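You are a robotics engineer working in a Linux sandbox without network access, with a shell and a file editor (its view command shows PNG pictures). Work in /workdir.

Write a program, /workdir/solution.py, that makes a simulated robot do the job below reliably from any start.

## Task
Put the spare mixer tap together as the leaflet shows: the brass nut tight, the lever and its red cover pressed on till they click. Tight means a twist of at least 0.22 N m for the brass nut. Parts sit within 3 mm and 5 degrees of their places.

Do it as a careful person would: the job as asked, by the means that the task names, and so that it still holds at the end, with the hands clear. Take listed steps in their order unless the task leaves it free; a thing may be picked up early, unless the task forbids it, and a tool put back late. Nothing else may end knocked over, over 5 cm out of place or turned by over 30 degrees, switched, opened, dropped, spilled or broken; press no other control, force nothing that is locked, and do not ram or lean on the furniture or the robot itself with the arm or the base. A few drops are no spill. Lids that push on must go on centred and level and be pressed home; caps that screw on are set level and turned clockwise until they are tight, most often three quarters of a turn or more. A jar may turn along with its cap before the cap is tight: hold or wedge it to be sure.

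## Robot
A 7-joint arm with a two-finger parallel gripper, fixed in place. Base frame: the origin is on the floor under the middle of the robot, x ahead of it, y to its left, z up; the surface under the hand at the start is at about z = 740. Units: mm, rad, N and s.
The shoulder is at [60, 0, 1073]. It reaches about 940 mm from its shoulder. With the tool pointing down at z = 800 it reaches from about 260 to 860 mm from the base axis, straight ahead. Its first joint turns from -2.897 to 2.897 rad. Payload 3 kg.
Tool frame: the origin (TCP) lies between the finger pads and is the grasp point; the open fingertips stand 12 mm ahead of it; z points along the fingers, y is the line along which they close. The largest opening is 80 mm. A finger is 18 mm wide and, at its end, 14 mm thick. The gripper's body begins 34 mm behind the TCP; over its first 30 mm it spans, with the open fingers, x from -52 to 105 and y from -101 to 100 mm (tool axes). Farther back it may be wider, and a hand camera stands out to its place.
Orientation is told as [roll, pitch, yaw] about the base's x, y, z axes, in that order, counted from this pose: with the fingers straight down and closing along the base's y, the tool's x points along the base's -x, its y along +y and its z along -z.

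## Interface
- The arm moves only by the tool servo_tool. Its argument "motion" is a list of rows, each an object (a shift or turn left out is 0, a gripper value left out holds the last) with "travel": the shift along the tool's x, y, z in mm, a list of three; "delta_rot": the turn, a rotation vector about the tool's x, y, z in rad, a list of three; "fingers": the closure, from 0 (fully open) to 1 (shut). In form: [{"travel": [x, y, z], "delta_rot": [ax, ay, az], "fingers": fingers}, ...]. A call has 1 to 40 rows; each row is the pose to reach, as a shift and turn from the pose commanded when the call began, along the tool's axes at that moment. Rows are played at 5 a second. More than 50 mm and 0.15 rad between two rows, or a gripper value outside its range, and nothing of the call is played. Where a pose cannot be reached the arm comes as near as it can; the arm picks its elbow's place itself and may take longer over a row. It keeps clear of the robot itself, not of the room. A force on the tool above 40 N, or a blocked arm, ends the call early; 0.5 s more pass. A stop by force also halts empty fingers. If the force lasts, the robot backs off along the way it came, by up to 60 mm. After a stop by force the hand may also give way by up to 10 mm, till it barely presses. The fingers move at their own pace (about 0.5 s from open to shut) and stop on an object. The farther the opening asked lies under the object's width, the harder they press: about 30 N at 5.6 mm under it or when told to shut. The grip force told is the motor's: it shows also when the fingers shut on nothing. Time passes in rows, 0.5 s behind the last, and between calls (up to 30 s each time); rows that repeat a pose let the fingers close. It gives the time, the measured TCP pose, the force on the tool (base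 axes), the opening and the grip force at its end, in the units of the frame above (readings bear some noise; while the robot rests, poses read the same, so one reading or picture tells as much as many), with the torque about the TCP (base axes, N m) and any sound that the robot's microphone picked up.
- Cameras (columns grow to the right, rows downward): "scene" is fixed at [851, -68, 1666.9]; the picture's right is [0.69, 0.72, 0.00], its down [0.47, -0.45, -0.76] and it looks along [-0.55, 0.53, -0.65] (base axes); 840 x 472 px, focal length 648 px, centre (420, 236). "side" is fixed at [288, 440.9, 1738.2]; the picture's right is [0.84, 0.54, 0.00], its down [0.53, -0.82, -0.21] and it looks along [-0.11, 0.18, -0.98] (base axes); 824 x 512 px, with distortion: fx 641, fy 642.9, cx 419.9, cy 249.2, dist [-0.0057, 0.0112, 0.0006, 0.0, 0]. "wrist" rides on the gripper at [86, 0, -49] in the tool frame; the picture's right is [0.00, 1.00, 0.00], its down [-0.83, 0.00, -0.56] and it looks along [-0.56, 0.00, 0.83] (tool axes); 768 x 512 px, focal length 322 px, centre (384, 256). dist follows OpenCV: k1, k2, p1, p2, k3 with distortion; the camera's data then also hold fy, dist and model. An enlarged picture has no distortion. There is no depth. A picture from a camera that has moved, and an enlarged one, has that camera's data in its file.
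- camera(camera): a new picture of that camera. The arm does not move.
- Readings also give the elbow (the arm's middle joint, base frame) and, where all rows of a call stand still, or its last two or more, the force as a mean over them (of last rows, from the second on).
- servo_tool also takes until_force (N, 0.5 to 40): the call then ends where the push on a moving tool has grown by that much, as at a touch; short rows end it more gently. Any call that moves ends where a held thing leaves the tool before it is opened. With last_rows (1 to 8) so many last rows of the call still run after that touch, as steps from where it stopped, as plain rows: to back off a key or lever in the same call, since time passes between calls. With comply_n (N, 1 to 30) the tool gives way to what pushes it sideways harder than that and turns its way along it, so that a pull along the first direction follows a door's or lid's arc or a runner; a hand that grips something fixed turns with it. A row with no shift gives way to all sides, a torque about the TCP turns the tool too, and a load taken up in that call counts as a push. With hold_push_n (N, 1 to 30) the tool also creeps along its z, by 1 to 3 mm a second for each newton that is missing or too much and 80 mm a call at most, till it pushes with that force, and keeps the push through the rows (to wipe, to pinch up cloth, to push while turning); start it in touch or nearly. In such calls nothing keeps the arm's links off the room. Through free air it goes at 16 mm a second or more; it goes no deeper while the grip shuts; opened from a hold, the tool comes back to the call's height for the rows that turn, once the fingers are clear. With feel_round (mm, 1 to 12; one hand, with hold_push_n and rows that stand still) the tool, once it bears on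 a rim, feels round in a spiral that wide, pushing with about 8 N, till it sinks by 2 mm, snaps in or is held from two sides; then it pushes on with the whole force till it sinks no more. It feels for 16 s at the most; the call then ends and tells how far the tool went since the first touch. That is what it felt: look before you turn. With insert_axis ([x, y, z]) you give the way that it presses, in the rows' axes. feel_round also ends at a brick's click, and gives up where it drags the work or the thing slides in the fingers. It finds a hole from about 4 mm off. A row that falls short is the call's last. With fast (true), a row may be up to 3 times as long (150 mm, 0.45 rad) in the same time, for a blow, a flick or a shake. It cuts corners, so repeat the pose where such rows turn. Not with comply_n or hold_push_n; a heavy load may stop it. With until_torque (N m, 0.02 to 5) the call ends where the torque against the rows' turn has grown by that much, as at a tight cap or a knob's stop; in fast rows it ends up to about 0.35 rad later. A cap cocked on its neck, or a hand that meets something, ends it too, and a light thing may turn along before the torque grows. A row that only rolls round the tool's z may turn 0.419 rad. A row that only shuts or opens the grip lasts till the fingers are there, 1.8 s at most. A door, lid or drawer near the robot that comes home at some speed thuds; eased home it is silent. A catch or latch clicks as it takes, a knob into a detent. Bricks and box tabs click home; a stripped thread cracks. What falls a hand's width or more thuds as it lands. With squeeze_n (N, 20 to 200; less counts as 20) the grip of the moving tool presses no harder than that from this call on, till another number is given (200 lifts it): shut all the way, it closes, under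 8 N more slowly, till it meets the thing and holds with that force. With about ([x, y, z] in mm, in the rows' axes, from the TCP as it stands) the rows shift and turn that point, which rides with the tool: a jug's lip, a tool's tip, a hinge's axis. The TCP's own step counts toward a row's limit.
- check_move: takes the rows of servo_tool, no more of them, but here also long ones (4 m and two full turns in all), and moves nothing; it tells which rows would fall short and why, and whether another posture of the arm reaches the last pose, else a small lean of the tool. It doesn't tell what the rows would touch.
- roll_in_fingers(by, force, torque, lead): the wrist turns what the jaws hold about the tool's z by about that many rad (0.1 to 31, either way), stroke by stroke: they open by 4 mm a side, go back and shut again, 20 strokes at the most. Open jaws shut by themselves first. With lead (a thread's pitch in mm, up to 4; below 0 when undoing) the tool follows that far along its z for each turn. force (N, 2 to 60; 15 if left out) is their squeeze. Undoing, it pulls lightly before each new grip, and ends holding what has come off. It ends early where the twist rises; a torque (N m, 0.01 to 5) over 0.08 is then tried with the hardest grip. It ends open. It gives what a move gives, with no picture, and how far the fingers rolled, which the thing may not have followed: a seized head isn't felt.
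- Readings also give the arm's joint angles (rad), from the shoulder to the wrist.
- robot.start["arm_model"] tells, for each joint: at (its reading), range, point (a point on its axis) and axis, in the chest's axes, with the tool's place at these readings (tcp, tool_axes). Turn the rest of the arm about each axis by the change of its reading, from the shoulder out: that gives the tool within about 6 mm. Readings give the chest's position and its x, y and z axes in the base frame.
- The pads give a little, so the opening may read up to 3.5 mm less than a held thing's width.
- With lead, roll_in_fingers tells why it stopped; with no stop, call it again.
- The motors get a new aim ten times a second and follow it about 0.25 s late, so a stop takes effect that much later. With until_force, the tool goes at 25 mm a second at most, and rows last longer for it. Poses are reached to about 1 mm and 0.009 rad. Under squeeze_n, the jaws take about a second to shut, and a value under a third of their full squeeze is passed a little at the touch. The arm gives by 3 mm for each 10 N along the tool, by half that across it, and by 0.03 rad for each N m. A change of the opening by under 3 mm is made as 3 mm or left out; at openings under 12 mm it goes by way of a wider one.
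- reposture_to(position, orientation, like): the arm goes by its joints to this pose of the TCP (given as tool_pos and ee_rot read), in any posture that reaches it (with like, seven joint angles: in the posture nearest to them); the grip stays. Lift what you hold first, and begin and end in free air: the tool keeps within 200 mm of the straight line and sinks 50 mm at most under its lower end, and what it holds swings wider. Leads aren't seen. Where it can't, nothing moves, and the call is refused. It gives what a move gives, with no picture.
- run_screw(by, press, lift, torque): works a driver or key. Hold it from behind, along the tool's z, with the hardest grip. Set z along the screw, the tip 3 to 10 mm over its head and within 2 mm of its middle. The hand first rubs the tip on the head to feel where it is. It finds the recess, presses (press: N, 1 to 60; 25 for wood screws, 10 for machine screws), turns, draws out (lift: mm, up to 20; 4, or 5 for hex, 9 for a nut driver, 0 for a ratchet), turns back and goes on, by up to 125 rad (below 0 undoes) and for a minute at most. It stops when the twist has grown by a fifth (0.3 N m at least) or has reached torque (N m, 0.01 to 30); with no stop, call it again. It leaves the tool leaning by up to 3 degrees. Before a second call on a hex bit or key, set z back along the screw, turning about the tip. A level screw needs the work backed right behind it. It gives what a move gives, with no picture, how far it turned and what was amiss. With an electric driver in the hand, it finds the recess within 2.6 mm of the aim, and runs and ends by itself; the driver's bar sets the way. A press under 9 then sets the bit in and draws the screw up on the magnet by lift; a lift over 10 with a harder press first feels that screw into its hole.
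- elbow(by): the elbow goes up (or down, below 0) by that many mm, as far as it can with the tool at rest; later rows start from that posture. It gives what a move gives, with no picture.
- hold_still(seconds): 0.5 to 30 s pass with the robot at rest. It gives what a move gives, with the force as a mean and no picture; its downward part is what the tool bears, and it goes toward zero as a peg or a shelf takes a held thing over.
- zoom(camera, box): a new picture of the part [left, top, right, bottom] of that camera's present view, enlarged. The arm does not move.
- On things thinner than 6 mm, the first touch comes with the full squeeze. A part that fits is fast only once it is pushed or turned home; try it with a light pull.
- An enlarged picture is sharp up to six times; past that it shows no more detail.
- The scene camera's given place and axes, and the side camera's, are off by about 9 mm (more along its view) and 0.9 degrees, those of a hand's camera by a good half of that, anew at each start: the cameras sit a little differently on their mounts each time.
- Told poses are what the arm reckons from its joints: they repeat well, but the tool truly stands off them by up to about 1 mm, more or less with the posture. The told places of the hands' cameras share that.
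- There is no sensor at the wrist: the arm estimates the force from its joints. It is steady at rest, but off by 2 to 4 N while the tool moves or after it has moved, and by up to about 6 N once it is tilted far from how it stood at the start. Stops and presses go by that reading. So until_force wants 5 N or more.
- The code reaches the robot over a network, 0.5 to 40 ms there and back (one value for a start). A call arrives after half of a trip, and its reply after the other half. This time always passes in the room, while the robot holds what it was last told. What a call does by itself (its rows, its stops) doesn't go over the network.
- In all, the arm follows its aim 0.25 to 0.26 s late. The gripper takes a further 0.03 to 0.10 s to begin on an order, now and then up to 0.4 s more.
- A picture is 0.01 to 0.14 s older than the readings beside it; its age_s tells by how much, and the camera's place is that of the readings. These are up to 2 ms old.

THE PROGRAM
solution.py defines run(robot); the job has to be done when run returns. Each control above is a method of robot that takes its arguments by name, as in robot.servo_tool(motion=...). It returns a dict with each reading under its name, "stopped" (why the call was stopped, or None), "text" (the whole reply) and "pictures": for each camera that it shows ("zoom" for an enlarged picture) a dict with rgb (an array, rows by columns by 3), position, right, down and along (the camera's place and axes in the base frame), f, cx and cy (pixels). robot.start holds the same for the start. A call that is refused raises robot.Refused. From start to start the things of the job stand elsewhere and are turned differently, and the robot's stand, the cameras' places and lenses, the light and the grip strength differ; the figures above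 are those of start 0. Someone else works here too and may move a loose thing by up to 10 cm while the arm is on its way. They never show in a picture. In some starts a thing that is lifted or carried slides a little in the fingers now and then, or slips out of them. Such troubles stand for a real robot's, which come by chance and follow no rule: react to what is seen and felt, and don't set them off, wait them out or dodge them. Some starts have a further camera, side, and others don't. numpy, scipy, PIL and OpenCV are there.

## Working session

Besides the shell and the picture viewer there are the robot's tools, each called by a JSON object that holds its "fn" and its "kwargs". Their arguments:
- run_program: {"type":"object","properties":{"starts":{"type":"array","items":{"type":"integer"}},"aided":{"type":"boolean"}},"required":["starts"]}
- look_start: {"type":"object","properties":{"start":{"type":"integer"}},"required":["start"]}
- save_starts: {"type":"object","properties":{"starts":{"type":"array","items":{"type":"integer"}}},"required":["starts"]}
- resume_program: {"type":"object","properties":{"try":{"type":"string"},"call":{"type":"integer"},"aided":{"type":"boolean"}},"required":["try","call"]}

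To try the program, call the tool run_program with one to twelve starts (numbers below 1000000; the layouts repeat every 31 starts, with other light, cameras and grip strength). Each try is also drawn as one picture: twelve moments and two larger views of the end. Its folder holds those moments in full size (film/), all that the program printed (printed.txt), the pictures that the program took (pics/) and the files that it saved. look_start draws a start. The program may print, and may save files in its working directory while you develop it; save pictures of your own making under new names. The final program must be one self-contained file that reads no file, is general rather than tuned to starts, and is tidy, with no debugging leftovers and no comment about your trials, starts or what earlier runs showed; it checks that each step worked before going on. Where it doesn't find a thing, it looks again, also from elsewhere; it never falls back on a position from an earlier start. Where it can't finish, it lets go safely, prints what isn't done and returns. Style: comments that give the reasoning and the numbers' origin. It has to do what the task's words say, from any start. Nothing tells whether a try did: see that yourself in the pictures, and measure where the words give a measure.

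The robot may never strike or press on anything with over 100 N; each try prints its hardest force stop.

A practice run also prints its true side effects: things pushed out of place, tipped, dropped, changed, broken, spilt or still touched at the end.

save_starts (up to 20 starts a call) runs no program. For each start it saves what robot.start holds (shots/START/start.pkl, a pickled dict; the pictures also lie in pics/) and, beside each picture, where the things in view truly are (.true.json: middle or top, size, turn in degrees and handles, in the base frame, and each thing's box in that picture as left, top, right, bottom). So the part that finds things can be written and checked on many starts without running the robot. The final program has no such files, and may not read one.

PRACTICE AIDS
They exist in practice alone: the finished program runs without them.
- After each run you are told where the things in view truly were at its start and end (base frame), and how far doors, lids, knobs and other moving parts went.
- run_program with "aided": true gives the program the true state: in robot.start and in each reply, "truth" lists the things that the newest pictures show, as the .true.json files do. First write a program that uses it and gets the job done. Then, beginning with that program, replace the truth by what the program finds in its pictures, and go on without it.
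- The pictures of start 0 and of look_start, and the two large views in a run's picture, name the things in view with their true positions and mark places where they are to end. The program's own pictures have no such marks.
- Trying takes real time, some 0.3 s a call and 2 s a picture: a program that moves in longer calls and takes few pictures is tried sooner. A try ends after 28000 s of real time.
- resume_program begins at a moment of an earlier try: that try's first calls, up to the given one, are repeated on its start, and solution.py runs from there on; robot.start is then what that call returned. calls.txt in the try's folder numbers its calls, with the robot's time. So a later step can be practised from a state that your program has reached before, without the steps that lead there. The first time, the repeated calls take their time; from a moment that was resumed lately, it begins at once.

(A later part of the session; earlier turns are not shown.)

```bash
cd /workdir; cat src/h_job.py
```

```text
# ----------------------------------------------------------------------------------------------- the job

TOUCH = 6.0         # the force reading is off by up to 4 N while the arm moves
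# Where the hand camera stands for a survey, as (bearing from the tap's, distance from the shoulder).
SURVEYS = (((0.49, 520), (0.35, 350), (0, 350), (0, 560), (-0.35, 350), (-0.49, 520)),
           ((0.62, 380), (0.25, 600), (0.17, 270), (-0.2, 270), (-0.25, 600), (-0.66, 380)))
DROPPED = 3         # the first three rings fall the last of their way; the spout drives them home
FASTENED = ('brass nut', 'lever', 'red cover')


class Job:
    def __init__(self, robot):
        self.robot, self.arm = robot, Arm(robot)
        self.bench = None
        self.step = 0
        self.part = self.grasp = self.held = None       # what the hand carries; `held` is its pose in the tool frame
        self.unseen = []        # the parts that the last search didn't find
        self.pending = None     # the step's part once it has left the hand, and whether it was mounted or lost

    # Looking

    def survey_pictures(self, towards, stands):
        """Pictures from 340 over the bench, which is above everything on it. The box leaves out the fingers."""
        arm, pictures = self.arm, []
        poses = [hand_pose(SHOULDER * X + level(towards + angle) * (radius + 86) + Z * (TABLE + 340))
                 for angle, radius in stands]
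        if wrap(bearing(arm.tool.t) - towards) < 0:
            poses.reverse()
        for pose in poses:
            self.travel(pose, 80)
            pictures.append(arm.picture((106, 0, 661, 370)))
        return pictures

    def find_tap(self):
        """Finds the tap's body, the hand camera's true place and then the parts."""
        arm, scene = self.arm, self.robot.start['pictures']['scene']
        guesses = post_candidates([View(scene, bench_colour([scene]))], (0, 0), 900)[:2]
        for towards in [bearing(g) for g in guesses] + [bearing(arm.tool.t) + angle for angle in (-0.6, 0.6)]:
            pictures = self.survey_pictures(towards, SURVEYS[0])
            arm.bench = bench_colour(pictures)
            views = [View(p, arm.bench, MOUNT) for p in pictures]
            for post in post_candidates(views, SHOULDER + level(towards) * 600, 350)[:2]:
                if self.measure_tap(post):
                    self.bench.survey([View(p, arm.bench, arm.mount) for p in pictures])
                    return
        raise Trouble("the tap's body wasn't found")

    def measure_tap(self, post):
        arm = self.arm
        for swings, opening in (((-1.6, 0, 1.6), 56), ((2.6, 0.8, -1.0), 40)):
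            views = []
            for swing in swings:
                self.travel(hand_pose(post + Z * 175, swing), 80)
                views.append(arm.look_at(post + np.vstack([ring(12) * 60, ring(12) * 22 + Z * POST_TOP]), 8))
            arm.grip(opening)
            fingers = arm.look((160, 310, 608, 512))
            mount, tap, quality = calibrate(views, fingers, standing(post, plate_yaw(views, post)))
            print('TAP', tap.t, tap.yaw, quality, (MOUNT.inv() @ mount).t)  #DBG
            if quality > 0.55:      # a true match finds 0.7 of the edges or more, a false one about 0.35
                arm.mount, self.bench = mount, Bench(tap)
                return True
        return False

    def search(self):
        """Surveys the bench afresh; if a part doesn't show, from a second set of places too."""
        pictures = []
        for stands in SURVEYS:
            pictures += self.survey_pictures(bearing(self.bench.tap.t), stands)
            self.bench.survey([View(p, self.arm.bench, self.arm.mount) for p in pictures])
            self.unseen = self.bench.missing()
            if not self.unseen:
                return

    def look_again(self, part):
        """Measures a part from close by, just before it is taken."""
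        view = self.arm.look_at(part.pose(part.shape.points), 15)
        tipped = part.pose.tilt > 0.06 or part.name == 'spout' or self.bench.on_tap(part)
        spread = [3, 3, 1.5, 0.05, 0.04, 0.04] if tipped else [4, 4, 0.4, 0, 0, 0.06 * (not part.round)]
        others = self.bench.things([part])
        pose, edges = fit([view], part.shape, part.pose, spread, turn(Z * part.pose.yaw), 10, others)
        colours = colour_match([view], part.shape, pose, others)
        print('AGAIN', part.name, pose.t, pose.t - part.pose.t, turn_of(pose.R @ part.pose.R.T), round(edges, 2), colours)  #DBG
        if not plain_match(edges, colours):
            part.pose = None
            raise Trouble(f"the {part.name} isn't where it was")
        moved, part.pose = apart(part.shape, pose, part.pose), pose
        self.bench.rest(part)
        if moved > 7:
            raise Trouble(f'the {part.name} lies {moved:.0f} mm from where it was')

    def look_in_hand(self):
        """Measures how the part sits in the fingers. It can slide along the pads and turn between them."""
        arm, part = self.arm, self.part
        guess = arm.tool @ self.held
        view = arm.look_at(guess(part.shape.points[part.shape.points[:, 0] > -90]), 12)
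        sag = 0.06 if part.recipe.holds[0].offset else 0.008
        for spread, reach in (([1.5, 0.3, 1.2, sag, 0.05, 0.02], 6), ([5, 0.6, 5, 2 * sag, 0.2, 0.08], 15)):
            pose, edges = fit([view], part.shape, guess, spread, arm.tool.R, reach)
            print('HELD', part.name, (pose.t - guess.t) @ arm.tool.R, turn_of(pose.R @ guess.R.T) @ arm.tool.R * 57.3, round(edges, 2))  #DBG
            if edges > 0.55:
                self.held = arm.tool.inv() @ pose
                return
        raise Trouble(f"the {part.name} doesn't show in the fingers as it should")

    def look_on_tap(self, part, from_here):
        """Looks for the step's part on the tap and notes its pose, or None. True if it sits in its seat."""
        arm, tap = self.arm, self.bench.tap
        seat, others = tap.shifted(Z * SEATS[self.step]), self.bench.things([part])
        highest = max(part.recipe.entry, SEATS[self.step]) + 3
        both = np.vstack([pose(part.shape.points) for pose in (seat, tap.shifted(Z * highest))])

        def match(views, guess, spread, reach):
            pose, edges = fit(views, part.shape, guess, spread + [0.06 * (not part.round)], tap.R, reach, others)
            colours = colour_match(views, part.shape, pose, others)
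            print('SEAT', part.name, len(views), pose.t - seat.t, turn_of(pose.R @ seat.R.T) * 57.3, round(edges, 2), colours)  #DBG
            return (edges if plain_match(edges, colours) else 0), pose

        def seated(views):
            quality, pose = match(views, seat, [0.5, 0.5, 1.0, 0.015, 0.015], 4)
            part.pose = pose if quality else None
            turned = 0 if part.round else abs(wrap(pose.yaw - seat.yaw))        # 0.04 moves the spout's middle by 3
            return quality > 0 and pose.tilt < 0.07 and turned < 0.028 and np.linalg.norm(pose.t - seat.t) < 2.2

        if from_here and seated([arm.look_at(seat(part.shape.points), 12)]):
            return True
        views = []
        for swing in (-0.9, 0.9):
            self.travel(hand_pose(tap.t + Z * (highest + 85), swing), 80)
            views.append(arm.look_at(both, 12))
        if seated(views):
            return True
        if part.pose is None:
            quality, pose = max((match(views, tap.shifted(Z * height), [2.5, 2.5, 3.5, 0.12, 0.12], 10)
                                 for height in np.arange(highest - 3, SEATS[self.step], -7)), key=lambda m: m[0])
            part.pose = pose if quality else None
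        return False

    # Moving

    def holding(self):
        """The pads give by up to 3.5 mm."""
        return max(2.0, self.grasp.width - 5) < self.arm.opening < self.grasp.width + 4

    def check_hold(self):
        if self.part is not None and not self.holding():
            raise Trouble(f'the {self.part.name} slipped in the fingers')

    def travel_height(self, goal):
        """The lowest height at which hand and load pass over everything."""
        start = self.arm.tool
        lowest = max(start.t[2], goal.t[2])
        if self.bench is None:
            return lowest
        points = np.vstack([finger_points(opening)[::3] for opening in (20, 80)])
        if self.part is not None:
            points = np.vstack([points, self.held(self.part.shape.points[::3])])
        elif np.linalg.norm((goal.t - start.t)[:2]) > 30:
            lowest = max(lowest, TABLE + 130)        # over any loose thing, also one that was moved unseen
        relief = self.bench.relief([self.part] if self.part else [])
        flat = [Pose(p.R, p.t * [1, 1, 0]) for p in (start, goal)]
        return max(lowest, *(14 - relief.gap(np.vstack([p(points), hand_points(p)]), 14)
                             for p in flat[:1] + poses_between(*flat, 20, 0.12)))

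    def travel(self, goal, opening=None):
        """Goes up, across and down to a pose in free air."""
        arm = self.arm
        for _ in range(3):
            height = self.travel_height(goal)
            way = [Pose(end.R, (*end.t[:2], height)) for end in (arm.tool, goal) if height > end.t[2] + 1]
            arm.go(*way, goal, stride=42 if self.part is None else 30, opening=opening)
            self.check_hold()
            if arm.stopped:
                raise Trouble('the hand met something on its way')
            if np.linalg.norm(goal.t - arm.tool.t) < 8 and np.linalg.norm(turn_of(goal.R @ arm.tool.R.T)) < 0.04:
                arm.raise_elbow()
                return
            arm.raise_elbow(always=True)
        raise Trouble("the arm doesn't get to where it has to")

    def approach(self, goal, stride=5.0, force=TOUCH):
        """Goes straight to a pose, slowly, till it is there or touches. Gives the way that is left."""
        self.arm.go(goal, stride=stride, spin=0.05, until_force=force)
        self.check_hold()
        return float(np.linalg.norm(goal.t - self.arm.tool.t))

    def take(self, part, grasp):
        arm = self.arm
        part.failed.append(part.pose @ grasp.tool)
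        self.travel(part.failed[-1] @ Pose(t=Z * -HOVER), grasp.opening)
        self.look_again(part)
        tool = part.pose @ grasp.tool
        arm.go(tool @ Pose(t=Z * -45), stride=8)
        self.grasp, amiss = grasp, 'met something on their way to'
        if self.approach(tool @ Pose(t=Z * -3)) < 3:
            arm.settle(tool, 0.6)
            arm.grip(0, squeeze_n=60)       # under a limit the jaws shut slowly; they press no more than 30 N anyway
            amiss = None if self.holding() else "didn't get hold of"
        if amiss:
            self.let_go()
            part.pose = part.pose if self.bench.on_tap(part) else None
            raise Trouble(f'the fingers {amiss} the {part.name}')
        self.part, self.held, part.failed = part, grasp.tool.inv(), []
        self.held.t[[0, 2]] = arm.tool.inv()(part.pose.t)[[0, 2]]       # the fingers centre it only along their line
        arm.shift(Z * 16, stride=5, until_force=20)
        self.check_hold()
        if arm.stopped:
            self.let_go(part.pose)
            raise Trouble(f"the {part.name} doesn't come free")

    def let_go(self, pose=None):
        """Opens the fingers and draws the hand back along its axis; `pose` is where a held part is left."""
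        arm = self.arm
        arm.grip(max(self.grasp.opening, arm.opening + 6 * (self.part is not None)))
        if self.part is not None:
            self.part.pose, self.part = pose, None
        arm.go(arm.tool @ Pose(t=Z * -HOVER), stride=15)

    def set_down(self, pose):
        part = self.part
        self.travel((pose @ self.held.inv()).shifted(Z * 25))
        self.approach((pose @ self.held.inv()).shifted(Z * -3), stride=3)
        pose = self.arm.tool @ self.held
        self.let_go(part.settled(pose) if pose.tilt < 0.7 else pose)

    def put_aside(self):
        """Empties the hand after some trouble. What is still between the fingers is set down on a bare place."""
        arm, part = self.arm, self.part
        if part is None:
            return
        if arm.opening > 2:
            relief = self.bench.relief([part])
            self.grasp = Grasp(self.held.inv(), arm.opening, min(80, arm.opening + 16))
            spots = free_spots(relief, arm.tool.t, self.bench.tap)
            place = next(places(part, self.grasp, arm.tool.R @ self.held.R, spots, TURNS - bearing(arm.tool.t), relief),
                         None)
            try:
                if place is not None:
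                    return self.set_down(place)
            except Trouble:
                pass
            if arm.opening > 2:
                arm.go(Pose(arm.tool.R, (*arm.tool.t[:2], TABLE + 10)), stride=5, until_force=TOUCH)
        self.let_go()
        if part.name == LEAFLET[self.step]:
            self.pending = part, False

    # Mounting

    def tool_for(self, height):
        """The tool pose that has the held part upright over the post, its bottom at this height."""
        pose = self.bench.tap.shifted(Z * height)
        if self.part.round:
            R = self.arm.tool.R @ self.held.R
            pose = Pose(turn_onto(R[:, 2], Z) @ R, pose.t)
        return pose @ self.held.inv()

    def height_of_part(self):
        return (self.arm.tool @ self.held).t[2] - self.bench.tap.t[2]

    def lower_on(self):
        """Lowers the held part on to the tap till it is home or as far as the hand can follow it."""
        arm, part, recipe = self.arm, self.part, self.part.recipe
        self.travel(at_tap(part, self.grasp, self.bench.tap, recipe.over + 14))
        end = max(recipe.release, SEATS[self.step] - 3)
        for attempt in range(4):
            self.look_in_hand()
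            if angle_between(self.held.axis, -Z) > 0.25:
                raise Trouble(f'the {part.name} has turned in the fingers')
            arm.settle(self.tool_for(recipe.over + 5), 1.0)
            if recipe.entry < recipe.over:
                self.approach(self.tool_for(recipe.entry + 4))
            if self.height_of_part() < recipe.entry + 8:
                arm.settle(self.tool_for(recipe.entry + 3))
                self.approach(self.tool_for(max(end, recipe.entry - 7)), stride=1.5)
            if attempt > 1 and self.height_of_part() > recipe.entry - 2.5:
                arm.play([arm.tool] * 2, hold_push_n=8, feel_round=2.5)
                self.check_hold()
            print('ENTRY', part.name, self.height_of_part(), arm.force)  #DBG
            if self.height_of_part() < recipe.entry - (0.5 if part.name == 'base seal' else 2.5):
                # A part that rubs, or that meets a ring which hangs on the post, needs a firmer push.
                for force in (TOUCH, 15):
                    if self.height_of_part() > max(end, SEATS[self.step]) + (0 if force == TOUCH else 5.5) + 1:
                        self.approach(self.tool_for(end), stride=4 if force == TOUCH else 2, force=force)
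                print('DOWN', part.name, self.height_of_part(), arm.force)  #DBG
                return
            arm.go(self.tool_for(recipe.over + 10), stride=4)
        raise Trouble(f"the {part.name} doesn't go on")

    def centre_on_nut(self, height):
        """Opens the fingers, turns joint 7 back to the middle of its range and stands the hand true over the post."""
        arm = self.arm
        arm.grip(self.grasp.opening)
        arm.roll(arm.reply['joint angles'][6] + 0.785)
        arm.raise_elbow()
        arm.settle(hand_pose(self.bench.tap.t + Z * (height + self.part.recipe.heights[0]), swing_of(arm.tool)), 0.6)

    def twist_nut(self):
        """One stroke with the hardest grip. Gives the twist that the nut held against it.

        The torque reading drifts, but not at rest, so it is read before and after the fingers open.
        """
        arm = self.arm
        self.centre_on_nut(SEATS[self.step])
        arm.grip(0, squeeze_n=200)
        arm.roll(-0.7, spin=0.06, until_torque=0.5)
        loaded = arm.reply['wrist_torque'][2]
        arm.grip(self.grasp.opening)
        print('TWIST', loaded - arm.reply['wrist_torque'][2])  #DBG
        return loaded - arm.reply['wrist_torque'][2]

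    def tighten(self):
        """Screws the nut down its three turns of 1.5 pitch, and proves the twist with some room over 0.22 N m."""
        arm, rolled, stiff = self.arm, 0.0, False
        if np.linalg.norm(self.held.t[:2]) > 1.2:
            self.centre_on_nut(self.height_of_part())
        while rolled < 30 and not stiff:
            arm.note(self.robot.roll_in_fingers(by=max(4, 18 - rolled), force=20, torque=0.3, lead=1.5))
            rolled += max(1, arm.reply['fingers rolled'])
            stiff = 'twist' in str(arm.stopped)
            if stiff and rolled < 10:       # it sits askew on the thread
                arm.note(self.robot.roll_in_fingers(by=-rolled - 3, force=20, lead=-1.5))
                self.centre_on_nut(self.height_of_part())
                self.let_go(arm.tool @ self.held)
                raise Trouble('the brass nut jams on its thread')
            self.centre_on_nut(SEATS[self.step] + max(0, 18 - rolled) * 1.5 / (2 * np.pi))
        # The fingers slip at about 0.3 N m, so a stroke may end with less; then the stop at 0.3 stands as proof.
        if not any(self.twist_nut() > 0.25 for _ in range(4)) and not stiff:
            self.let_go(self.bench.tap.shifted(Z * SEATS[self.step]))
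            raise Stuck("the brass nut doesn't get tight")

    def press(self, clicks):
        """Pushes the held part till it clicks. If the grip is too weak for that, the fingertips press on its top."""
        arm, name = self.arm, self.part.name
        for force in (15, 21, 28):
            if arm.clicks == clicks:
                arm.shift(Z * -14, stride=1, until_force=force)
        top = self.bench.tap.shifted(Z * SEATS[self.step])(self.part.shape.points[self.part.shape.points[:, 0] > -10])
        if arm.clicks == clicks:
            self.let_go(self.bench.tap.shifted(Z * SEATS[self.step]))
            over = Pose(fingers_down(arm.tool.yaw + np.pi), (*self.bench.tap.t[:2], top[:, 2].max() + 12))
            arm.go(over.shifted(Z * 15), stride=10, opening=0)
            arm.go(over.shifted(Z * -16), stride=1.5, until_force=36)
            arm.go(over.shifted(Z * HOVER), stride=10)
        if arm.clicks == clicks:
            raise Stuck(f"the {name} doesn't click")

    def mount(self):
        part, clicks = self.part, self.arm.clicks
        self.lower_on()
        if part.name == 'brass nut':
            self.tighten()
        elif part.name in FASTENED:
            self.press(clicks)
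        if self.part is not None:
            self.let_go(self.bench.tap.shifted(Z * SEATS[self.step]))
        self.pending = part, True

    # The steps

    def next_move(self):
        """The part to take, its grasp, and the pose to set it down in or None to mount it."""
        bench, name = self.bench, LEAFLET[self.step]
        for part in bench.parts:
            if bench.on_tap(part) and not part.fitted:
                grasp = next(mounting_grasps(part, bench.relief([part]), bench.tap), None)
                if grasp is None:
                    raise Stuck(f"the {part.name} hangs on the tap where the fingers can't take it")
                return part, grasp, None
        if bench.missing() == self.unseen and name not in self.unseen:
            try:
                return plan_step(bench, self.step)
            except Stuck:
                pass                # things may have been moved since they were seen
        self.search()
        if name in self.unseen:
            raise Stuck(f"the {name} wasn't found")
        return plan_step(bench, self.step)

    def in_place(self, part, mounted):
        """Whether the step's part is in place, now that the hand has let it go on the tap or has lost it."""
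        if mounted and part.name in FASTENED:       # the twist or the click has told
            return True
        if self.look_on_tap(part, mounted):
            return part.name not in FASTENED
        if part.pose is not None:
            return self.step < DROPPED and part.pose.t[2] < TABLE + 72
        if not mounted:
            return False
        # It was felt going on. If it lies nowhere else it is on, though the light may not show it.
        self.search()
        return part.name in self.unseen

    def do_step(self):
        """Works at the present step till its part is in place."""
        troubles = 0
        for _ in range(18):
            try:
                self.put_aside()
                pending, self.pending = self.pending, None
                if pending and self.in_place(*pending):
                    return self.bench.note_fitted(pending[0], self.step)
                part, grasp, place = self.next_move()
                print('=====', self.step, part.name, 'mount' if place is None else place.t, grasp.tool.t, grasp.opening)  #DBG
                self.take(part, grasp)
                if place is None:
                    self.mount()
                else:
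                    self.set_down(place)
            except Trouble as trouble:
                print('TROUBLE', trouble)  #DBG
                troubles += 1
                if troubles == 8:
                    raise
        raise Stuck(f"the {LEAFLET[self.step]} doesn't come to sit in its place")

    def stand_clear(self):
        """Leaves the hand empty, open and well over the bench."""
        self.put_aside()
        self.arm.go(Pose(self.arm.tool.R, (*self.arm.tool.t[:2], max(self.arm.tool.t[2], TABLE + 300))), stride=20)


def run(robot):
    job = Job(robot)
    try:
        job.find_tap()
        for job.step in range(len(LEAFLET)):
            job.do_step()
        print('The tap is put together.')
    except (Trouble, Stuck, robot.Refused) as trouble:
        print(f'Stopped: {trouble}. Not done: {", ".join(LEAFLET[job.step:])}.')
    job.stand_clear()
```

```bash
cd /workdir; cat src/a_base.py src/e_arm.py
```

```text
"""Puts the spare mixer tap together as its leaflet shows.

All measuring is done with the hand camera. Colours tell roughly where a part is; the edges of a model of
the part then tell its pose to a fraction of a millimetre. Lengths are in mm, angles in rad, forces in N.
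"""
import copy
import functools
import heapq
import itertools
from collections import namedtuple

import cv2
import numpy as np
from scipy.ndimage import gaussian_filter1d, maximum_filter
from scipy.spatial import cKDTree
from scipy.spatial.transform import Rotation
from scipy.stats import norm, qmc

TABLE = 740.0                       # height of the bench, as the task gives it
X, Y, Z = np.eye(3)


class Trouble(Exception):
    """A step did not work out; the text says what."""


class Stuck(Exception):
    """A step did not work out, and trying it again would do no good."""


# ---------------------------------------------------------------------------------------------- geometry

def unit(v):
    v = np.asarray(v, float)
    return v / (np.linalg.norm(v, axis=-1, keepdims=True) + 1e-12)


def turn(vector):
    return Rotation.from_rotvec(vector).as_matrix()


def turn_of(matrix):
    return Rotation.from_matrix(matrix).as_rotvec()


def heading(v):
    return float(np.arctan2(v[1], v[0]))


def level(angle):
    return np.array([np.cos(angle), np.sin(angle), 0.0])


def wrap(angle):
    return (angle + np.pi) % (2 * np.pi) - np.pi


def angle_between(a, b):
    return float(np.arccos(np.clip(unit(a) @ unit(b), -1, 1)))


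def turn_onto(a, b):
    """The smallest turn that takes direction a to direction b."""
    axis = np.cross(a, b)
    if np.linalg.norm(axis) < 1e-9:
        axis = np.cross(a, X if abs(unit(a)[0]) < 0.9 else Y)
    return turn(unit(axis) * angle_between(a, b))


def ramp(value, low, high):
    return np.clip((value - low) / (high - low), 0, 1)


class Pose:
    """A rigid placement. Called with points, it places them."""

    def __init__(self, R=np.eye(3), t=(0, 0, 0)):
        self.R, self.t = np.array(R, float), np.array(t, float)

    def __call__(self, points):
        return np.asarray(points, float) @ self.R.T + self.t

    def __matmul__(self, other):
        return Pose(self.R @ other.R, self(other.t))

    def inv(self):
        return Pose(self.R.T, -self.t @ self.R)

    def shifted(self, by):
        return Pose(self.R, self.t + by)

    def twisted(self, twist):
        """Shifted by twist[:3] and turned about its own origin by twist[3:]."""
        return Pose(turn(twist[3:6]) @ self.R, self.t + twist[:3])

    def toward(self, other, share):
        return self.twisted(share * np.r_[other.t - self.t, turn_of(other.R @ self.R.T)])

    @property
    def axis(self):
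        return self.R[:, 2]

    @property
    def tilt(self):
        return angle_between(self.axis, Z)

    @property
    def yaw(self):
        return heading(self.R[:, 0])


def standing(place, yaw=0.0):
    return Pose(turn(Z * yaw), place)


def fingers_down(yaw):
    """Tool axes with the fingers straight down; the hand camera then looks along the heading `yaw`."""
    return turn(Z * yaw) @ np.diag([-1.0, 1.0, -1.0])



# --------------------------------------------------------------------------------------------------- arm

SHOULDER = np.array([60.0, 0.0, 1073.0])


def bearing(place):
    return heading(place - SHOULDER)


def swing_of(pose):
    """The hand's turn against the arm's plane. Joint 7 allows -2.08 to 3.65 rad of it."""
    upright = turn_onto(pose.axis, -Z) @ pose.R
    return wrap(heading(-upright[:, 0]) - bearing(pose.t) - 0.785) + 0.785


def hand_pose(place, swing=0.0, lean=(0, 0, 0)):
    return Pose(turn(lean) @ fingers_down(bearing(place) + swing), place)


def wrist_of(pose):
    """The wrist joint's place, the way that the arm points and the tool's lean that way.

    By the arm model the wrist lies 207 behind the TCP and 88 off the tool's axis.
    """
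    flange = pose.t - 207 * pose.axis
    out = level(bearing(flange))
    lean = np.arctan2(pose.axis @ out, -pose.axis[2])
    return flange - 88 * (np.cos(lean) * out + np.sin(lean) * Z), out, lean


def reachable(pose):
    """Whether the arm takes this pose with its elbow up.

    Its two links are 326.6 and 392.8 long, so it is straight at 719. Joint 6 lets the tool point 0.58 rad above
    the forearm.
    """
    wrist, out, lean = wrist_of(pose)
    wrist = wrist - SHOULDER
    span = np.linalg.norm(wrist)
    if not 270 < span < 708 or abs(pose.axis @ np.cross(Z, out)) > span / 1100:
        return False
    forearm_dip = np.arccos((span ** 2 + 392.8 ** 2 - 326.6 ** 2) / (2 * span * 392.8)) - np.arcsin(wrist[2] / span)
    return forearm_dip + 0.21 + lean - np.pi / 2 < 0.45 and -1.8 < swing_of(pose) < 3.35


def poses_between(start, goal, stride, spin):
    """Rows from one pose to another that speed up and slow down gently and keep joint 7 within its range.

    Long ways bend round the robot.
    """
    leans = [turn_of(turn_onto(-Z, p.axis)) for p in (start, goal)]
    yaw, arc = bearing(start.t) + swing_of(start), wrap(bearing(goal.t) - bearing(start.t))
    yaw_change = arc + swing_of(goal) - swing_of(start)
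    arc *= np.linalg.norm(goal.t - start.t) > 150
    first, last = start.t - SHOULDER, turn(Z * -arc) @ (goal.t - SHOULDER)
    length = np.hypot(np.linalg.norm(last - first), arc * max(np.linalg.norm(p[:2]) for p in (first, last)))
    rows = max(length / stride, (abs(yaw_change) + np.linalg.norm(leans[1] - leans[0])) / spin)
    speeds = np.ones(int(np.ceil(rows + 1e-6)))
    if rows > 2:
        speeds = np.r_[0.4, speeds[1:], 0.6, 0.25]
    return [Pose(turn(leans[0] + s * (leans[1] - leans[0])) @ fingers_down(yaw + s * yaw_change),
                 SHOULDER + turn(Z * s * arc) @ (first + s * (last - first))) for s in np.cumsum(speeds) / speeds.sum()]


class Arm:
    """The robot's calls, in terms of poses in the base frame."""

    def __init__(self, robot):
        self.robot = robot
        self.biases = [np.zeros(3)]         # the told TCP stands a little off the one that the camera's place gives
        self.mount = MOUNT
        self.bench = None
        self.clicks = 0
        self.note(robot.start)

    def note(self, reply):
        self.reply = reply
        self.tool = Pose(Rotation.from_euler('xyz', reply['ee_rot']).as_matrix() @ fingers_down(0),
                         reply['tool_pos'] + np.mean(self.biases[-6:], 0))
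        self.opening = reply['gripper_width']
        self.force = np.array(reply['wrist_force'])
        self.stopped = reply['stopped']
        self.clicks += any(word in str(reply.get('heard')) for word in ('click', 'snap'))

    def play(self, poses, opening=None, **options):
        """Moves through the poses. True if nothing stopped the move."""
        grip = {} if opening is None else {'fingers': float(np.clip(1 - opening / 80, 0, 1))}
        while poses:
            steps = [self.tool.inv() @ p for p in poses[:40]]
            count = next((k for k, s in enumerate(steps) if np.linalg.norm(turn_of(s.R)) > 2.9), len(steps))
            rows = [dict(travel=s.t.tolist(), delta_rot=turn_of(s.R).tolist(), **grip) for s in steps[:count]]
            self.note(self.robot.servo_tool(motion=rows, **options))
            if self.stopped or np.linalg.norm(poses[count - 1].t - self.tool.t) > 12:
                return False
            poses = poses[count:]
        return True

    def go(self, *goals, stride=42.0, spin=0.125, **options):
        poses = [self.tool]
        for goal in goals:
            poses += poses_between(poses[-1], goal, stride, spin)
        done = self.play(poses[1:] + poses[-1:], **options)
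        print('      miss', self.tool.t - goal.t, turn_of(self.tool.R @ goal.R.T) * 1000)  #DBG
        return done

    def shift(self, by, **options):
        return self.go(self.tool.shifted(np.array(by, float)), **options)

    def settle(self, goal, within=0.4):
        """A move ends up to a millimetre off; a few small moves take that out."""
        for _ in range(4):
            if np.linalg.norm(goal.t - self.tool.t) < within and angle_between(goal.axis, self.tool.axis) < 0.008:
                return
            self.go(goal, stride=10)

    def raise_elbow(self, always=False):
        """The elbow drifts sideways from move to move, till the arm would meet itself. This sets it upright."""
        flange = self.tool.t - 207 * self.tool.axis
        if always or abs((self.reply['elbow'] - SHOULDER) @ level(bearing(flange) + np.pi / 2)) > 50:
            self.note(self.robot.elbow(by=400))

    def roll(self, by, spin=0.13, **options):
        """Turns the hand about the vertical; clockwise, seen from above, is below 0."""
        angles = np.linspace(0, by, int(abs(by) / spin) + 2)[1:]
        self.play([Pose(turn(Z * a) @ self.tool.R, self.tool.t) for a in np.r_[angles, by]], **options)

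    def grip(self, opening, rows=3, **options):
        self.play([self.tool] * rows, opening, **options)

    def picture(self, box):
        """The box (left, top, right, bottom) of the hand camera's view, enlarged."""
        picture = self.robot.zoom(camera='wrist', box=[int(round(b)) for b in box])['pictures']['zoom']
        seen_from = camera_of(picture) @ MOUNT.inv()
        self.biases.append(seen_from.t - self.reply['tool_pos'])
        self.tool = seen_from
        return picture

    def look(self, box):
        return View(self.picture(box), self.bench, self.mount, self.opening)

    def look_at(self, points, margin):
        """An enlarged view that holds the points with a margin in mm round them."""
        lens = self.robot.start['pictures']['wrist']
        size = np.array(lens['rgb'].shape[1::-1])
        q = (self.tool @ self.mount).inv()(points).reshape(-1, 3)
        depth = np.maximum(q[:, 2:], 30)
        low = np.clip(size / 2 + lens['f'] * ((q[:, :2] - margin) / depth).min(0), 0, size)
        high = np.clip(size / 2 + lens['f'] * ((q[:, :2] + margin) / depth).max(0), 0, size)
        half = size / 2 * np.clip(((high - low) / size).max(), 1 / 6, 1)       # sharp up to six times
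        middle = np.clip((low + high) / 2, half, size - half)
        return self.look(np.r_[middle - half, middle + half])
```

```bash
cd /workdir; cat src/g_plan.py
```

```text
# ---------------------------------------------------------------------------------------------- planning

HOVER = 60.0        # the hand takes its last look from this far back along its axis
TURNS = np.array(sorted(range(-8, 8), key=abs)) * np.pi / 8       # all round, the smallest first
# The gripper's body within the span that the task gives: a slim housing, the cameras across it, and the wrist.
HOUSING = (Block((-33, -101, -130), (33, 101, -34), 'white'), Block((-52, -21, -105), (105, 21, -34), 'black'))
HAND = np.vstack([b.skin(10)[0] for b in HOUSING] + [rod((0, 0, -260), (0, 0, -105), 90, 'white').skin(16)[0]])
# The forearm's end round the wrist joint, with x along the arm. It is 116 thick and bulges out to the left.
FOREARM = np.vstack([rod((x, -65, z), (x, 135, z), 58, 'white').skin(16)[0] for x, z in ((0, 0), (-70, 20))])

# `tool` is the tool's pose in the part's frame; `opening` is how far the fingers stand open before they shut.
Grasp = namedtuple('Grasp', 'tool width opening')


@functools.lru_cache(None)
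def finger_points(opening):
    return np.vstack([block.skin(4)[0] for block in finger_blocks(opening)])


def hand_points(tool):
    wrist, out, _ = wrist_of(tool)
    return np.vstack([tool(HAND), standing(wrist, heading(out))(FOREARM)])


def hand_clears(relief, tool, grasp, margin):
    """Whether the hand can come to the tool pose along its axis and shut there, with a margin to the sides."""
    if relief.gap(tool(finger_points(grasp.width)), 2) < 0.2:
        return False
    for back in (0, 12, 30, HOVER):
        pose = tool.shifted(-back * tool.axis)
        if relief.gap(pose(finger_points(grasp.opening)), 1 + margin // 3) < 0.2:
            return False
        if relief.gap(hand_points(pose), margin) < 3:
            return False
    return True


def in_reach(tool):
    return reachable(tool) and reachable(tool.shifted(-HOVER * tool.axis))


def fits_hand(shape, grasp):
    """Whether the part itself leaves room for fingers and body."""
    fingers = finger_points(grasp.width + 6)
    if any(shape.holds(grasp.tool(fingers + shift)).any() for shift in (Z * 0.5, Z * -8, X * 1.5, X * -1.5)):
        return False
    return min(block.distance(grasp.tool.inv()(shape.points)).min() for block in HOUSING) > 3


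def usable(part, ranked, relief, least):
    """Of (cost, grasp) pairs, those that the arm can do, the cheapest first.

    Little room adds to the cost, and so does a likeness to a grasp that has failed.
    """
    queue = [(cost, k, False) for k, (cost, _) in enumerate(ranked)]
    heapq.heapify(queue)
    while queue:
        cost, k, checked = heapq.heappop(queue)
        grasp = ranked[k][1]
        tool = part.pose @ grasp.tool
        if checked:
            yield grasp
        elif hand_clears(relief, tool, grasp, least) and in_reach(tool) and fits_hand(part.shape, grasp):
            cost += sum(more for margin, more in ((8, 1.0), (18, 0.3)) if not hand_clears(relief, tool, grasp, margin))
            cost += 1.5 * sum(np.linalg.norm(f.t - tool.t) < 25 and np.linalg.norm(turn_of(f.R @ tool.R.T)) < 0.5
                              for f in part.failed)
            heapq.heappush(queue, (cost, k, True))


def openings(hold):
    """(cost, opening): 8 mm of play for each finger, or 4 where room is short."""
    return (0, hold.width + 16), (0.35, hold.width + 8)


def at_tap(part, grasp, tap, height):
    """The tool pose that has the part upright over the tap, with its bottom at a height."""
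    if part.round:
        R = fingers_down(bearing(tap.t)) @ grasp.tool.R.T
        return Pose(turn_onto(R[:, 2], Z) @ R, tap.t + Z * height) @ grasp.tool
    return tap.shifted(Z * height) @ grasp.tool


def mounting_grasps(part, relief, tap):
    """Grasps from straight above the part, with which it can go on the tap."""
    if part.pose.tilt > 0.55:
        return
    hold, ranked = part.recipe.holds[0], []
    for yaw, (rank, height), (extra, opening) in itertools.product(
            np.arange(-24, 24) * np.pi / 24, enumerate(part.recipe.heights), openings(hold)):
        R = fingers_down(yaw)
        grasp = Grasp(Pose(R, Z * height + hold.offset * R[:, 1]), hold.width, opening)
        cost = extra + 0.4 * rank + 0.06 * abs(swing_of(part.pose @ grasp.tool))
        if not part.round:
            # The fingers close across the pipe or handle, and that had best point away from the camera.
            cost += 0.6 * abs(np.sin(yaw)) + 0.25 * (np.cos(yaw) > 0)
            if abs(np.sin(yaw)) > 0.8 or not reachable(at_tap(part, grasp, tap, part.recipe.over)):
                continue
        ranked.append((cost, grasp))
    yield from usable(part, ranked, relief, 8)


def any_grasps(part):
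    """(cost, grasp) for all grasps across one of the part's holds, with the tool leaning by up to 0.92 rad."""
    ranked = []
    for rank, hold in enumerate(part.recipe.holds):
        frame = turn_onto(Z, hold.axis)
        for yaw, pitch in itertools.product(np.arange(-24, 24) * np.pi / 24, repeat=2):
            R = frame @ fingers_down(yaw) @ turn(Y * pitch)
            lean = np.arccos(np.clip(-part.pose.R[2] @ R[:, 2], -1, 1))
            if lean > 0.92 or not any(reachable(part.pose @ Pose(R, hold.middle + end * hold.axis))
                                      for end in (-hold.half, hold.half + 8)):
                continue
            # A pad spans 9 to each side and from -7 to 12 along the finger. A slanting axis runs out at its corner.
            way = hold.axis @ R
            through = np.array([np.clip(12 * way[0] * np.sign(way[2]), -5, 5) * (abs(way[2]) > 0.3),
                                -hold.offset, 9 - 4 * way[0] ** 2])
            line = np.arange(-20, 20.1, 0.5)
            on_pad = line[(abs(through + np.outer(line, way) - (0, through[1], 2.5)) < (8.5, 1, 9)).all(1)]
            for along in np.arange(-hold.half - 4, hold.half + 4, 1 + hold.half // 15):
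                touch = 0.5 * (abs(along + on_pad) < hold.half).sum()
                if touch >= min(7, 0.9 * hold.half):
                    place = hold.middle + along * hold.axis - R @ through
                    cost = lean + 0.2 * rank + 0.05 * max(0, 14 - touch) + 0.004 * abs(along - 4)
                    ranked += [(cost + extra, Grasp(Pose(R, place), hold.width, opening))
                               for extra, opening in openings(hold)]
    return ranked


def free_spots(relief, near, tap):
    """Bare places on the bench within easy reach, the roomiest and nearest first."""
    spots = np.array([SHOULDER * [1, 1, 0] + level(bearing(tap.t) + angle) * radius + Z * TABLE
                      for angle in np.arange(-0.8, 0.6, 0.05) for radius in range(340, 660, 20)])
    spots = spots[(relief.room(spots) > 55) & (tap.inv()(spots)[:, 1] > Chart.CORNER[1])]
    cost = 0.15 * np.linalg.norm(spots - near, axis=1) - np.minimum(relief.room(spots), 130)
    chosen = []
    for spot in spots[np.argsort(cost)]:
        if all(np.linalg.norm(spot - c) > 55 for c in chosen):
            chosen.append(spot)
    return chosen[:14]


def set_upon(part, grasp, R, spot):
    """The pose with these axes that has the part's middle over a spot and the part or the fingers on the bench."""
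    lowest = min((part.shape.points @ R[2]).min(), (grasp.tool(finger_points(grasp.opening)) @ R[2]).min() - 0.5)
    return Pose(R, spot - R @ part.shape.middle * [1, 1, 0] - Z * lowest)


def places(part, grasp, R, spots, turns, relief):
    """Poses in which the held part can be set down: R is turned by a spot's bearing and by one of `turns`."""
    for spot, yaw in itertools.product(spots, turns):
        pose = set_upon(part, grasp, turn(Z * (bearing(spot) + yaw)) @ R, spot)
        tool = pose @ grasp.tool
        if relief.room(pose(part.shape.points)).min() > 28 and hand_clears(relief, tool, grasp, 18) and in_reach(tool):
            yield pose


def plan_move(part, relief, later, tap, detour=True):
    """How to get a part to where it can be taken for mounting, as (grasp, pose to set it down in), or None.

    `later` is the relief as it will be when the part is needed. A part that can't be stood up where it lies
    takes a detour: it is first laid down in the open, with its top away from the robot.
    """
    ranked, spots = any_grasps(part), free_spots(later, part.pose.t, tap)
    top = part.pose.R @ part.upright.T @ Z
    tipped = angle_between(top, Z)
    trial = copy.copy(part)

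    def sets_gently(grasp, R):
        """Whether the part, with these axes, gets down to the bench before the hand does."""
        pose = set_upon(part, grasp, R, np.zeros(3))
        return pose(part.shape.points)[:, 2].min() < 3.5 and (pose @ grasp.tool)(HAND)[:, 2].min() > 3

    def grasps(R, most):
        steep = [(cost, grasp) for cost, grasp in ranked if R[2] @ grasp.tool.axis < -0.6]
        return list(itertools.islice((g for g in usable(part, steep, relief, 3) if sets_gently(g, R)), most))

    # Set down up to 0.3 rad short of upright, a part falls the rest of the way by itself.
    for short in (s for s in (0, 0.15, 0.3) if s <= tipped):
        R = turn(unit(np.cross(top, Z)) * (tipped - short)) @ part.pose.R
        for grasp in grasps(R, 16):
            for pose in places(part, grasp, R, spots, TURNS - bearing(part.pose.t), later):
                trial.pose = part.settled(pose)
                if next(mounting_grasps(trial, later, tap), None):
                    return grasp, pose
    if not detour or tipped < 0.5:
        return None
    lying = grasps(part.pose.R, 30)
    for spot in [s for s in spots if np.linalg.norm(s[:2]) < 590][:6]:
        options = ((g, pose) for g in lying
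                   for pose in places(part, g, part.pose.R, [spot], np.array([0, 0.2, -0.2]) - heading(top), later))
        for grasp, trial.pose in itertools.islice(options, 1):
            if plan_move(trial, later, later, tap, detour=False):
                return grasp, trial.pose
    return None


def plan_step(bench, step):
    """What to do next toward a step of the leaflet, as (part, grasp, pose to set it down in or None to mount it)."""
    tap = bench.tap
    stack = [(SHAPES[name], tap.shifted(Z * seat)) for name, seat in zip(LEAFLET, SEATS)]
    pipe = cKDTree(tap(SHAPES['spout'].points)[:, :2])
    loose = [p for p in bench.parts if not p.fitted and p.pose is not None]
    loose.sort(key=lambda p: pipe.query(p.pose.t[:2])[0])       # of the two slip rings, the one under the pipe first
    part = next(p for p in loose if p.name == LEAFLET[step])

    def later(thing, without=()):
        """The obstacles once the tap is built up to this thing."""
        return bench.relief([thing, *without], stack[:LEAFLET.index(thing.name, step)])

    def move(thing, without=()):
        return plan_move(thing, bench.relief([thing, *without]), later(thing), tap)

    def shift(thing, waiting):
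        """Moves the thing or else, first, what keeps the hand from it."""
        plan = move(thing)
        if plan:
            return (thing, *plan)
        near = [(cKDTree(p.pose(p.shape.points)).query(thing.pose.t)[0], k) for k, p in enumerate(loose)]
        near = [loose[k] for distance, k in sorted(near) if distance < 160 and loose[k] not in waiting + [thing]]
        if not near or not move(thing, near):
            raise Stuck(f'the hand finds no way to take the {thing.name}')
        return shift(next((p for p in near if move(thing, [p])), near[0]), waiting + [thing])

    others = [p for p in loose if p is not part]
    for other in others:
        # On their way down the rings sweep 30 round the post, and above a height of 60 the fingers sweep 65.
        points = tap.inv()(other.pose(other.shape.points))
        if (np.linalg.norm(points[:, :2], axis=1) < np.where(points[:, 2] > 60, 70, 36)).any():
            return shift(other, [])
    grasp = next(mounting_grasps(part, bench.relief([part]), tap), None)
    if grasp is None:
        return shift(part, [])
    # What the growing tap would keep the hand from goes aside while the spout isn't on yet.
    for other in others if part.name == 'spout' else []:
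        gone = [p for p in loose if LEAFLET.index(p.name, step) < LEAFLET.index(other.name, step)]
        plan = not next(mounting_grasps(other, later(other, gone), tap), None) and move(other)
        if plan:
            return (other, *plan)
    return part, grasp, None
```

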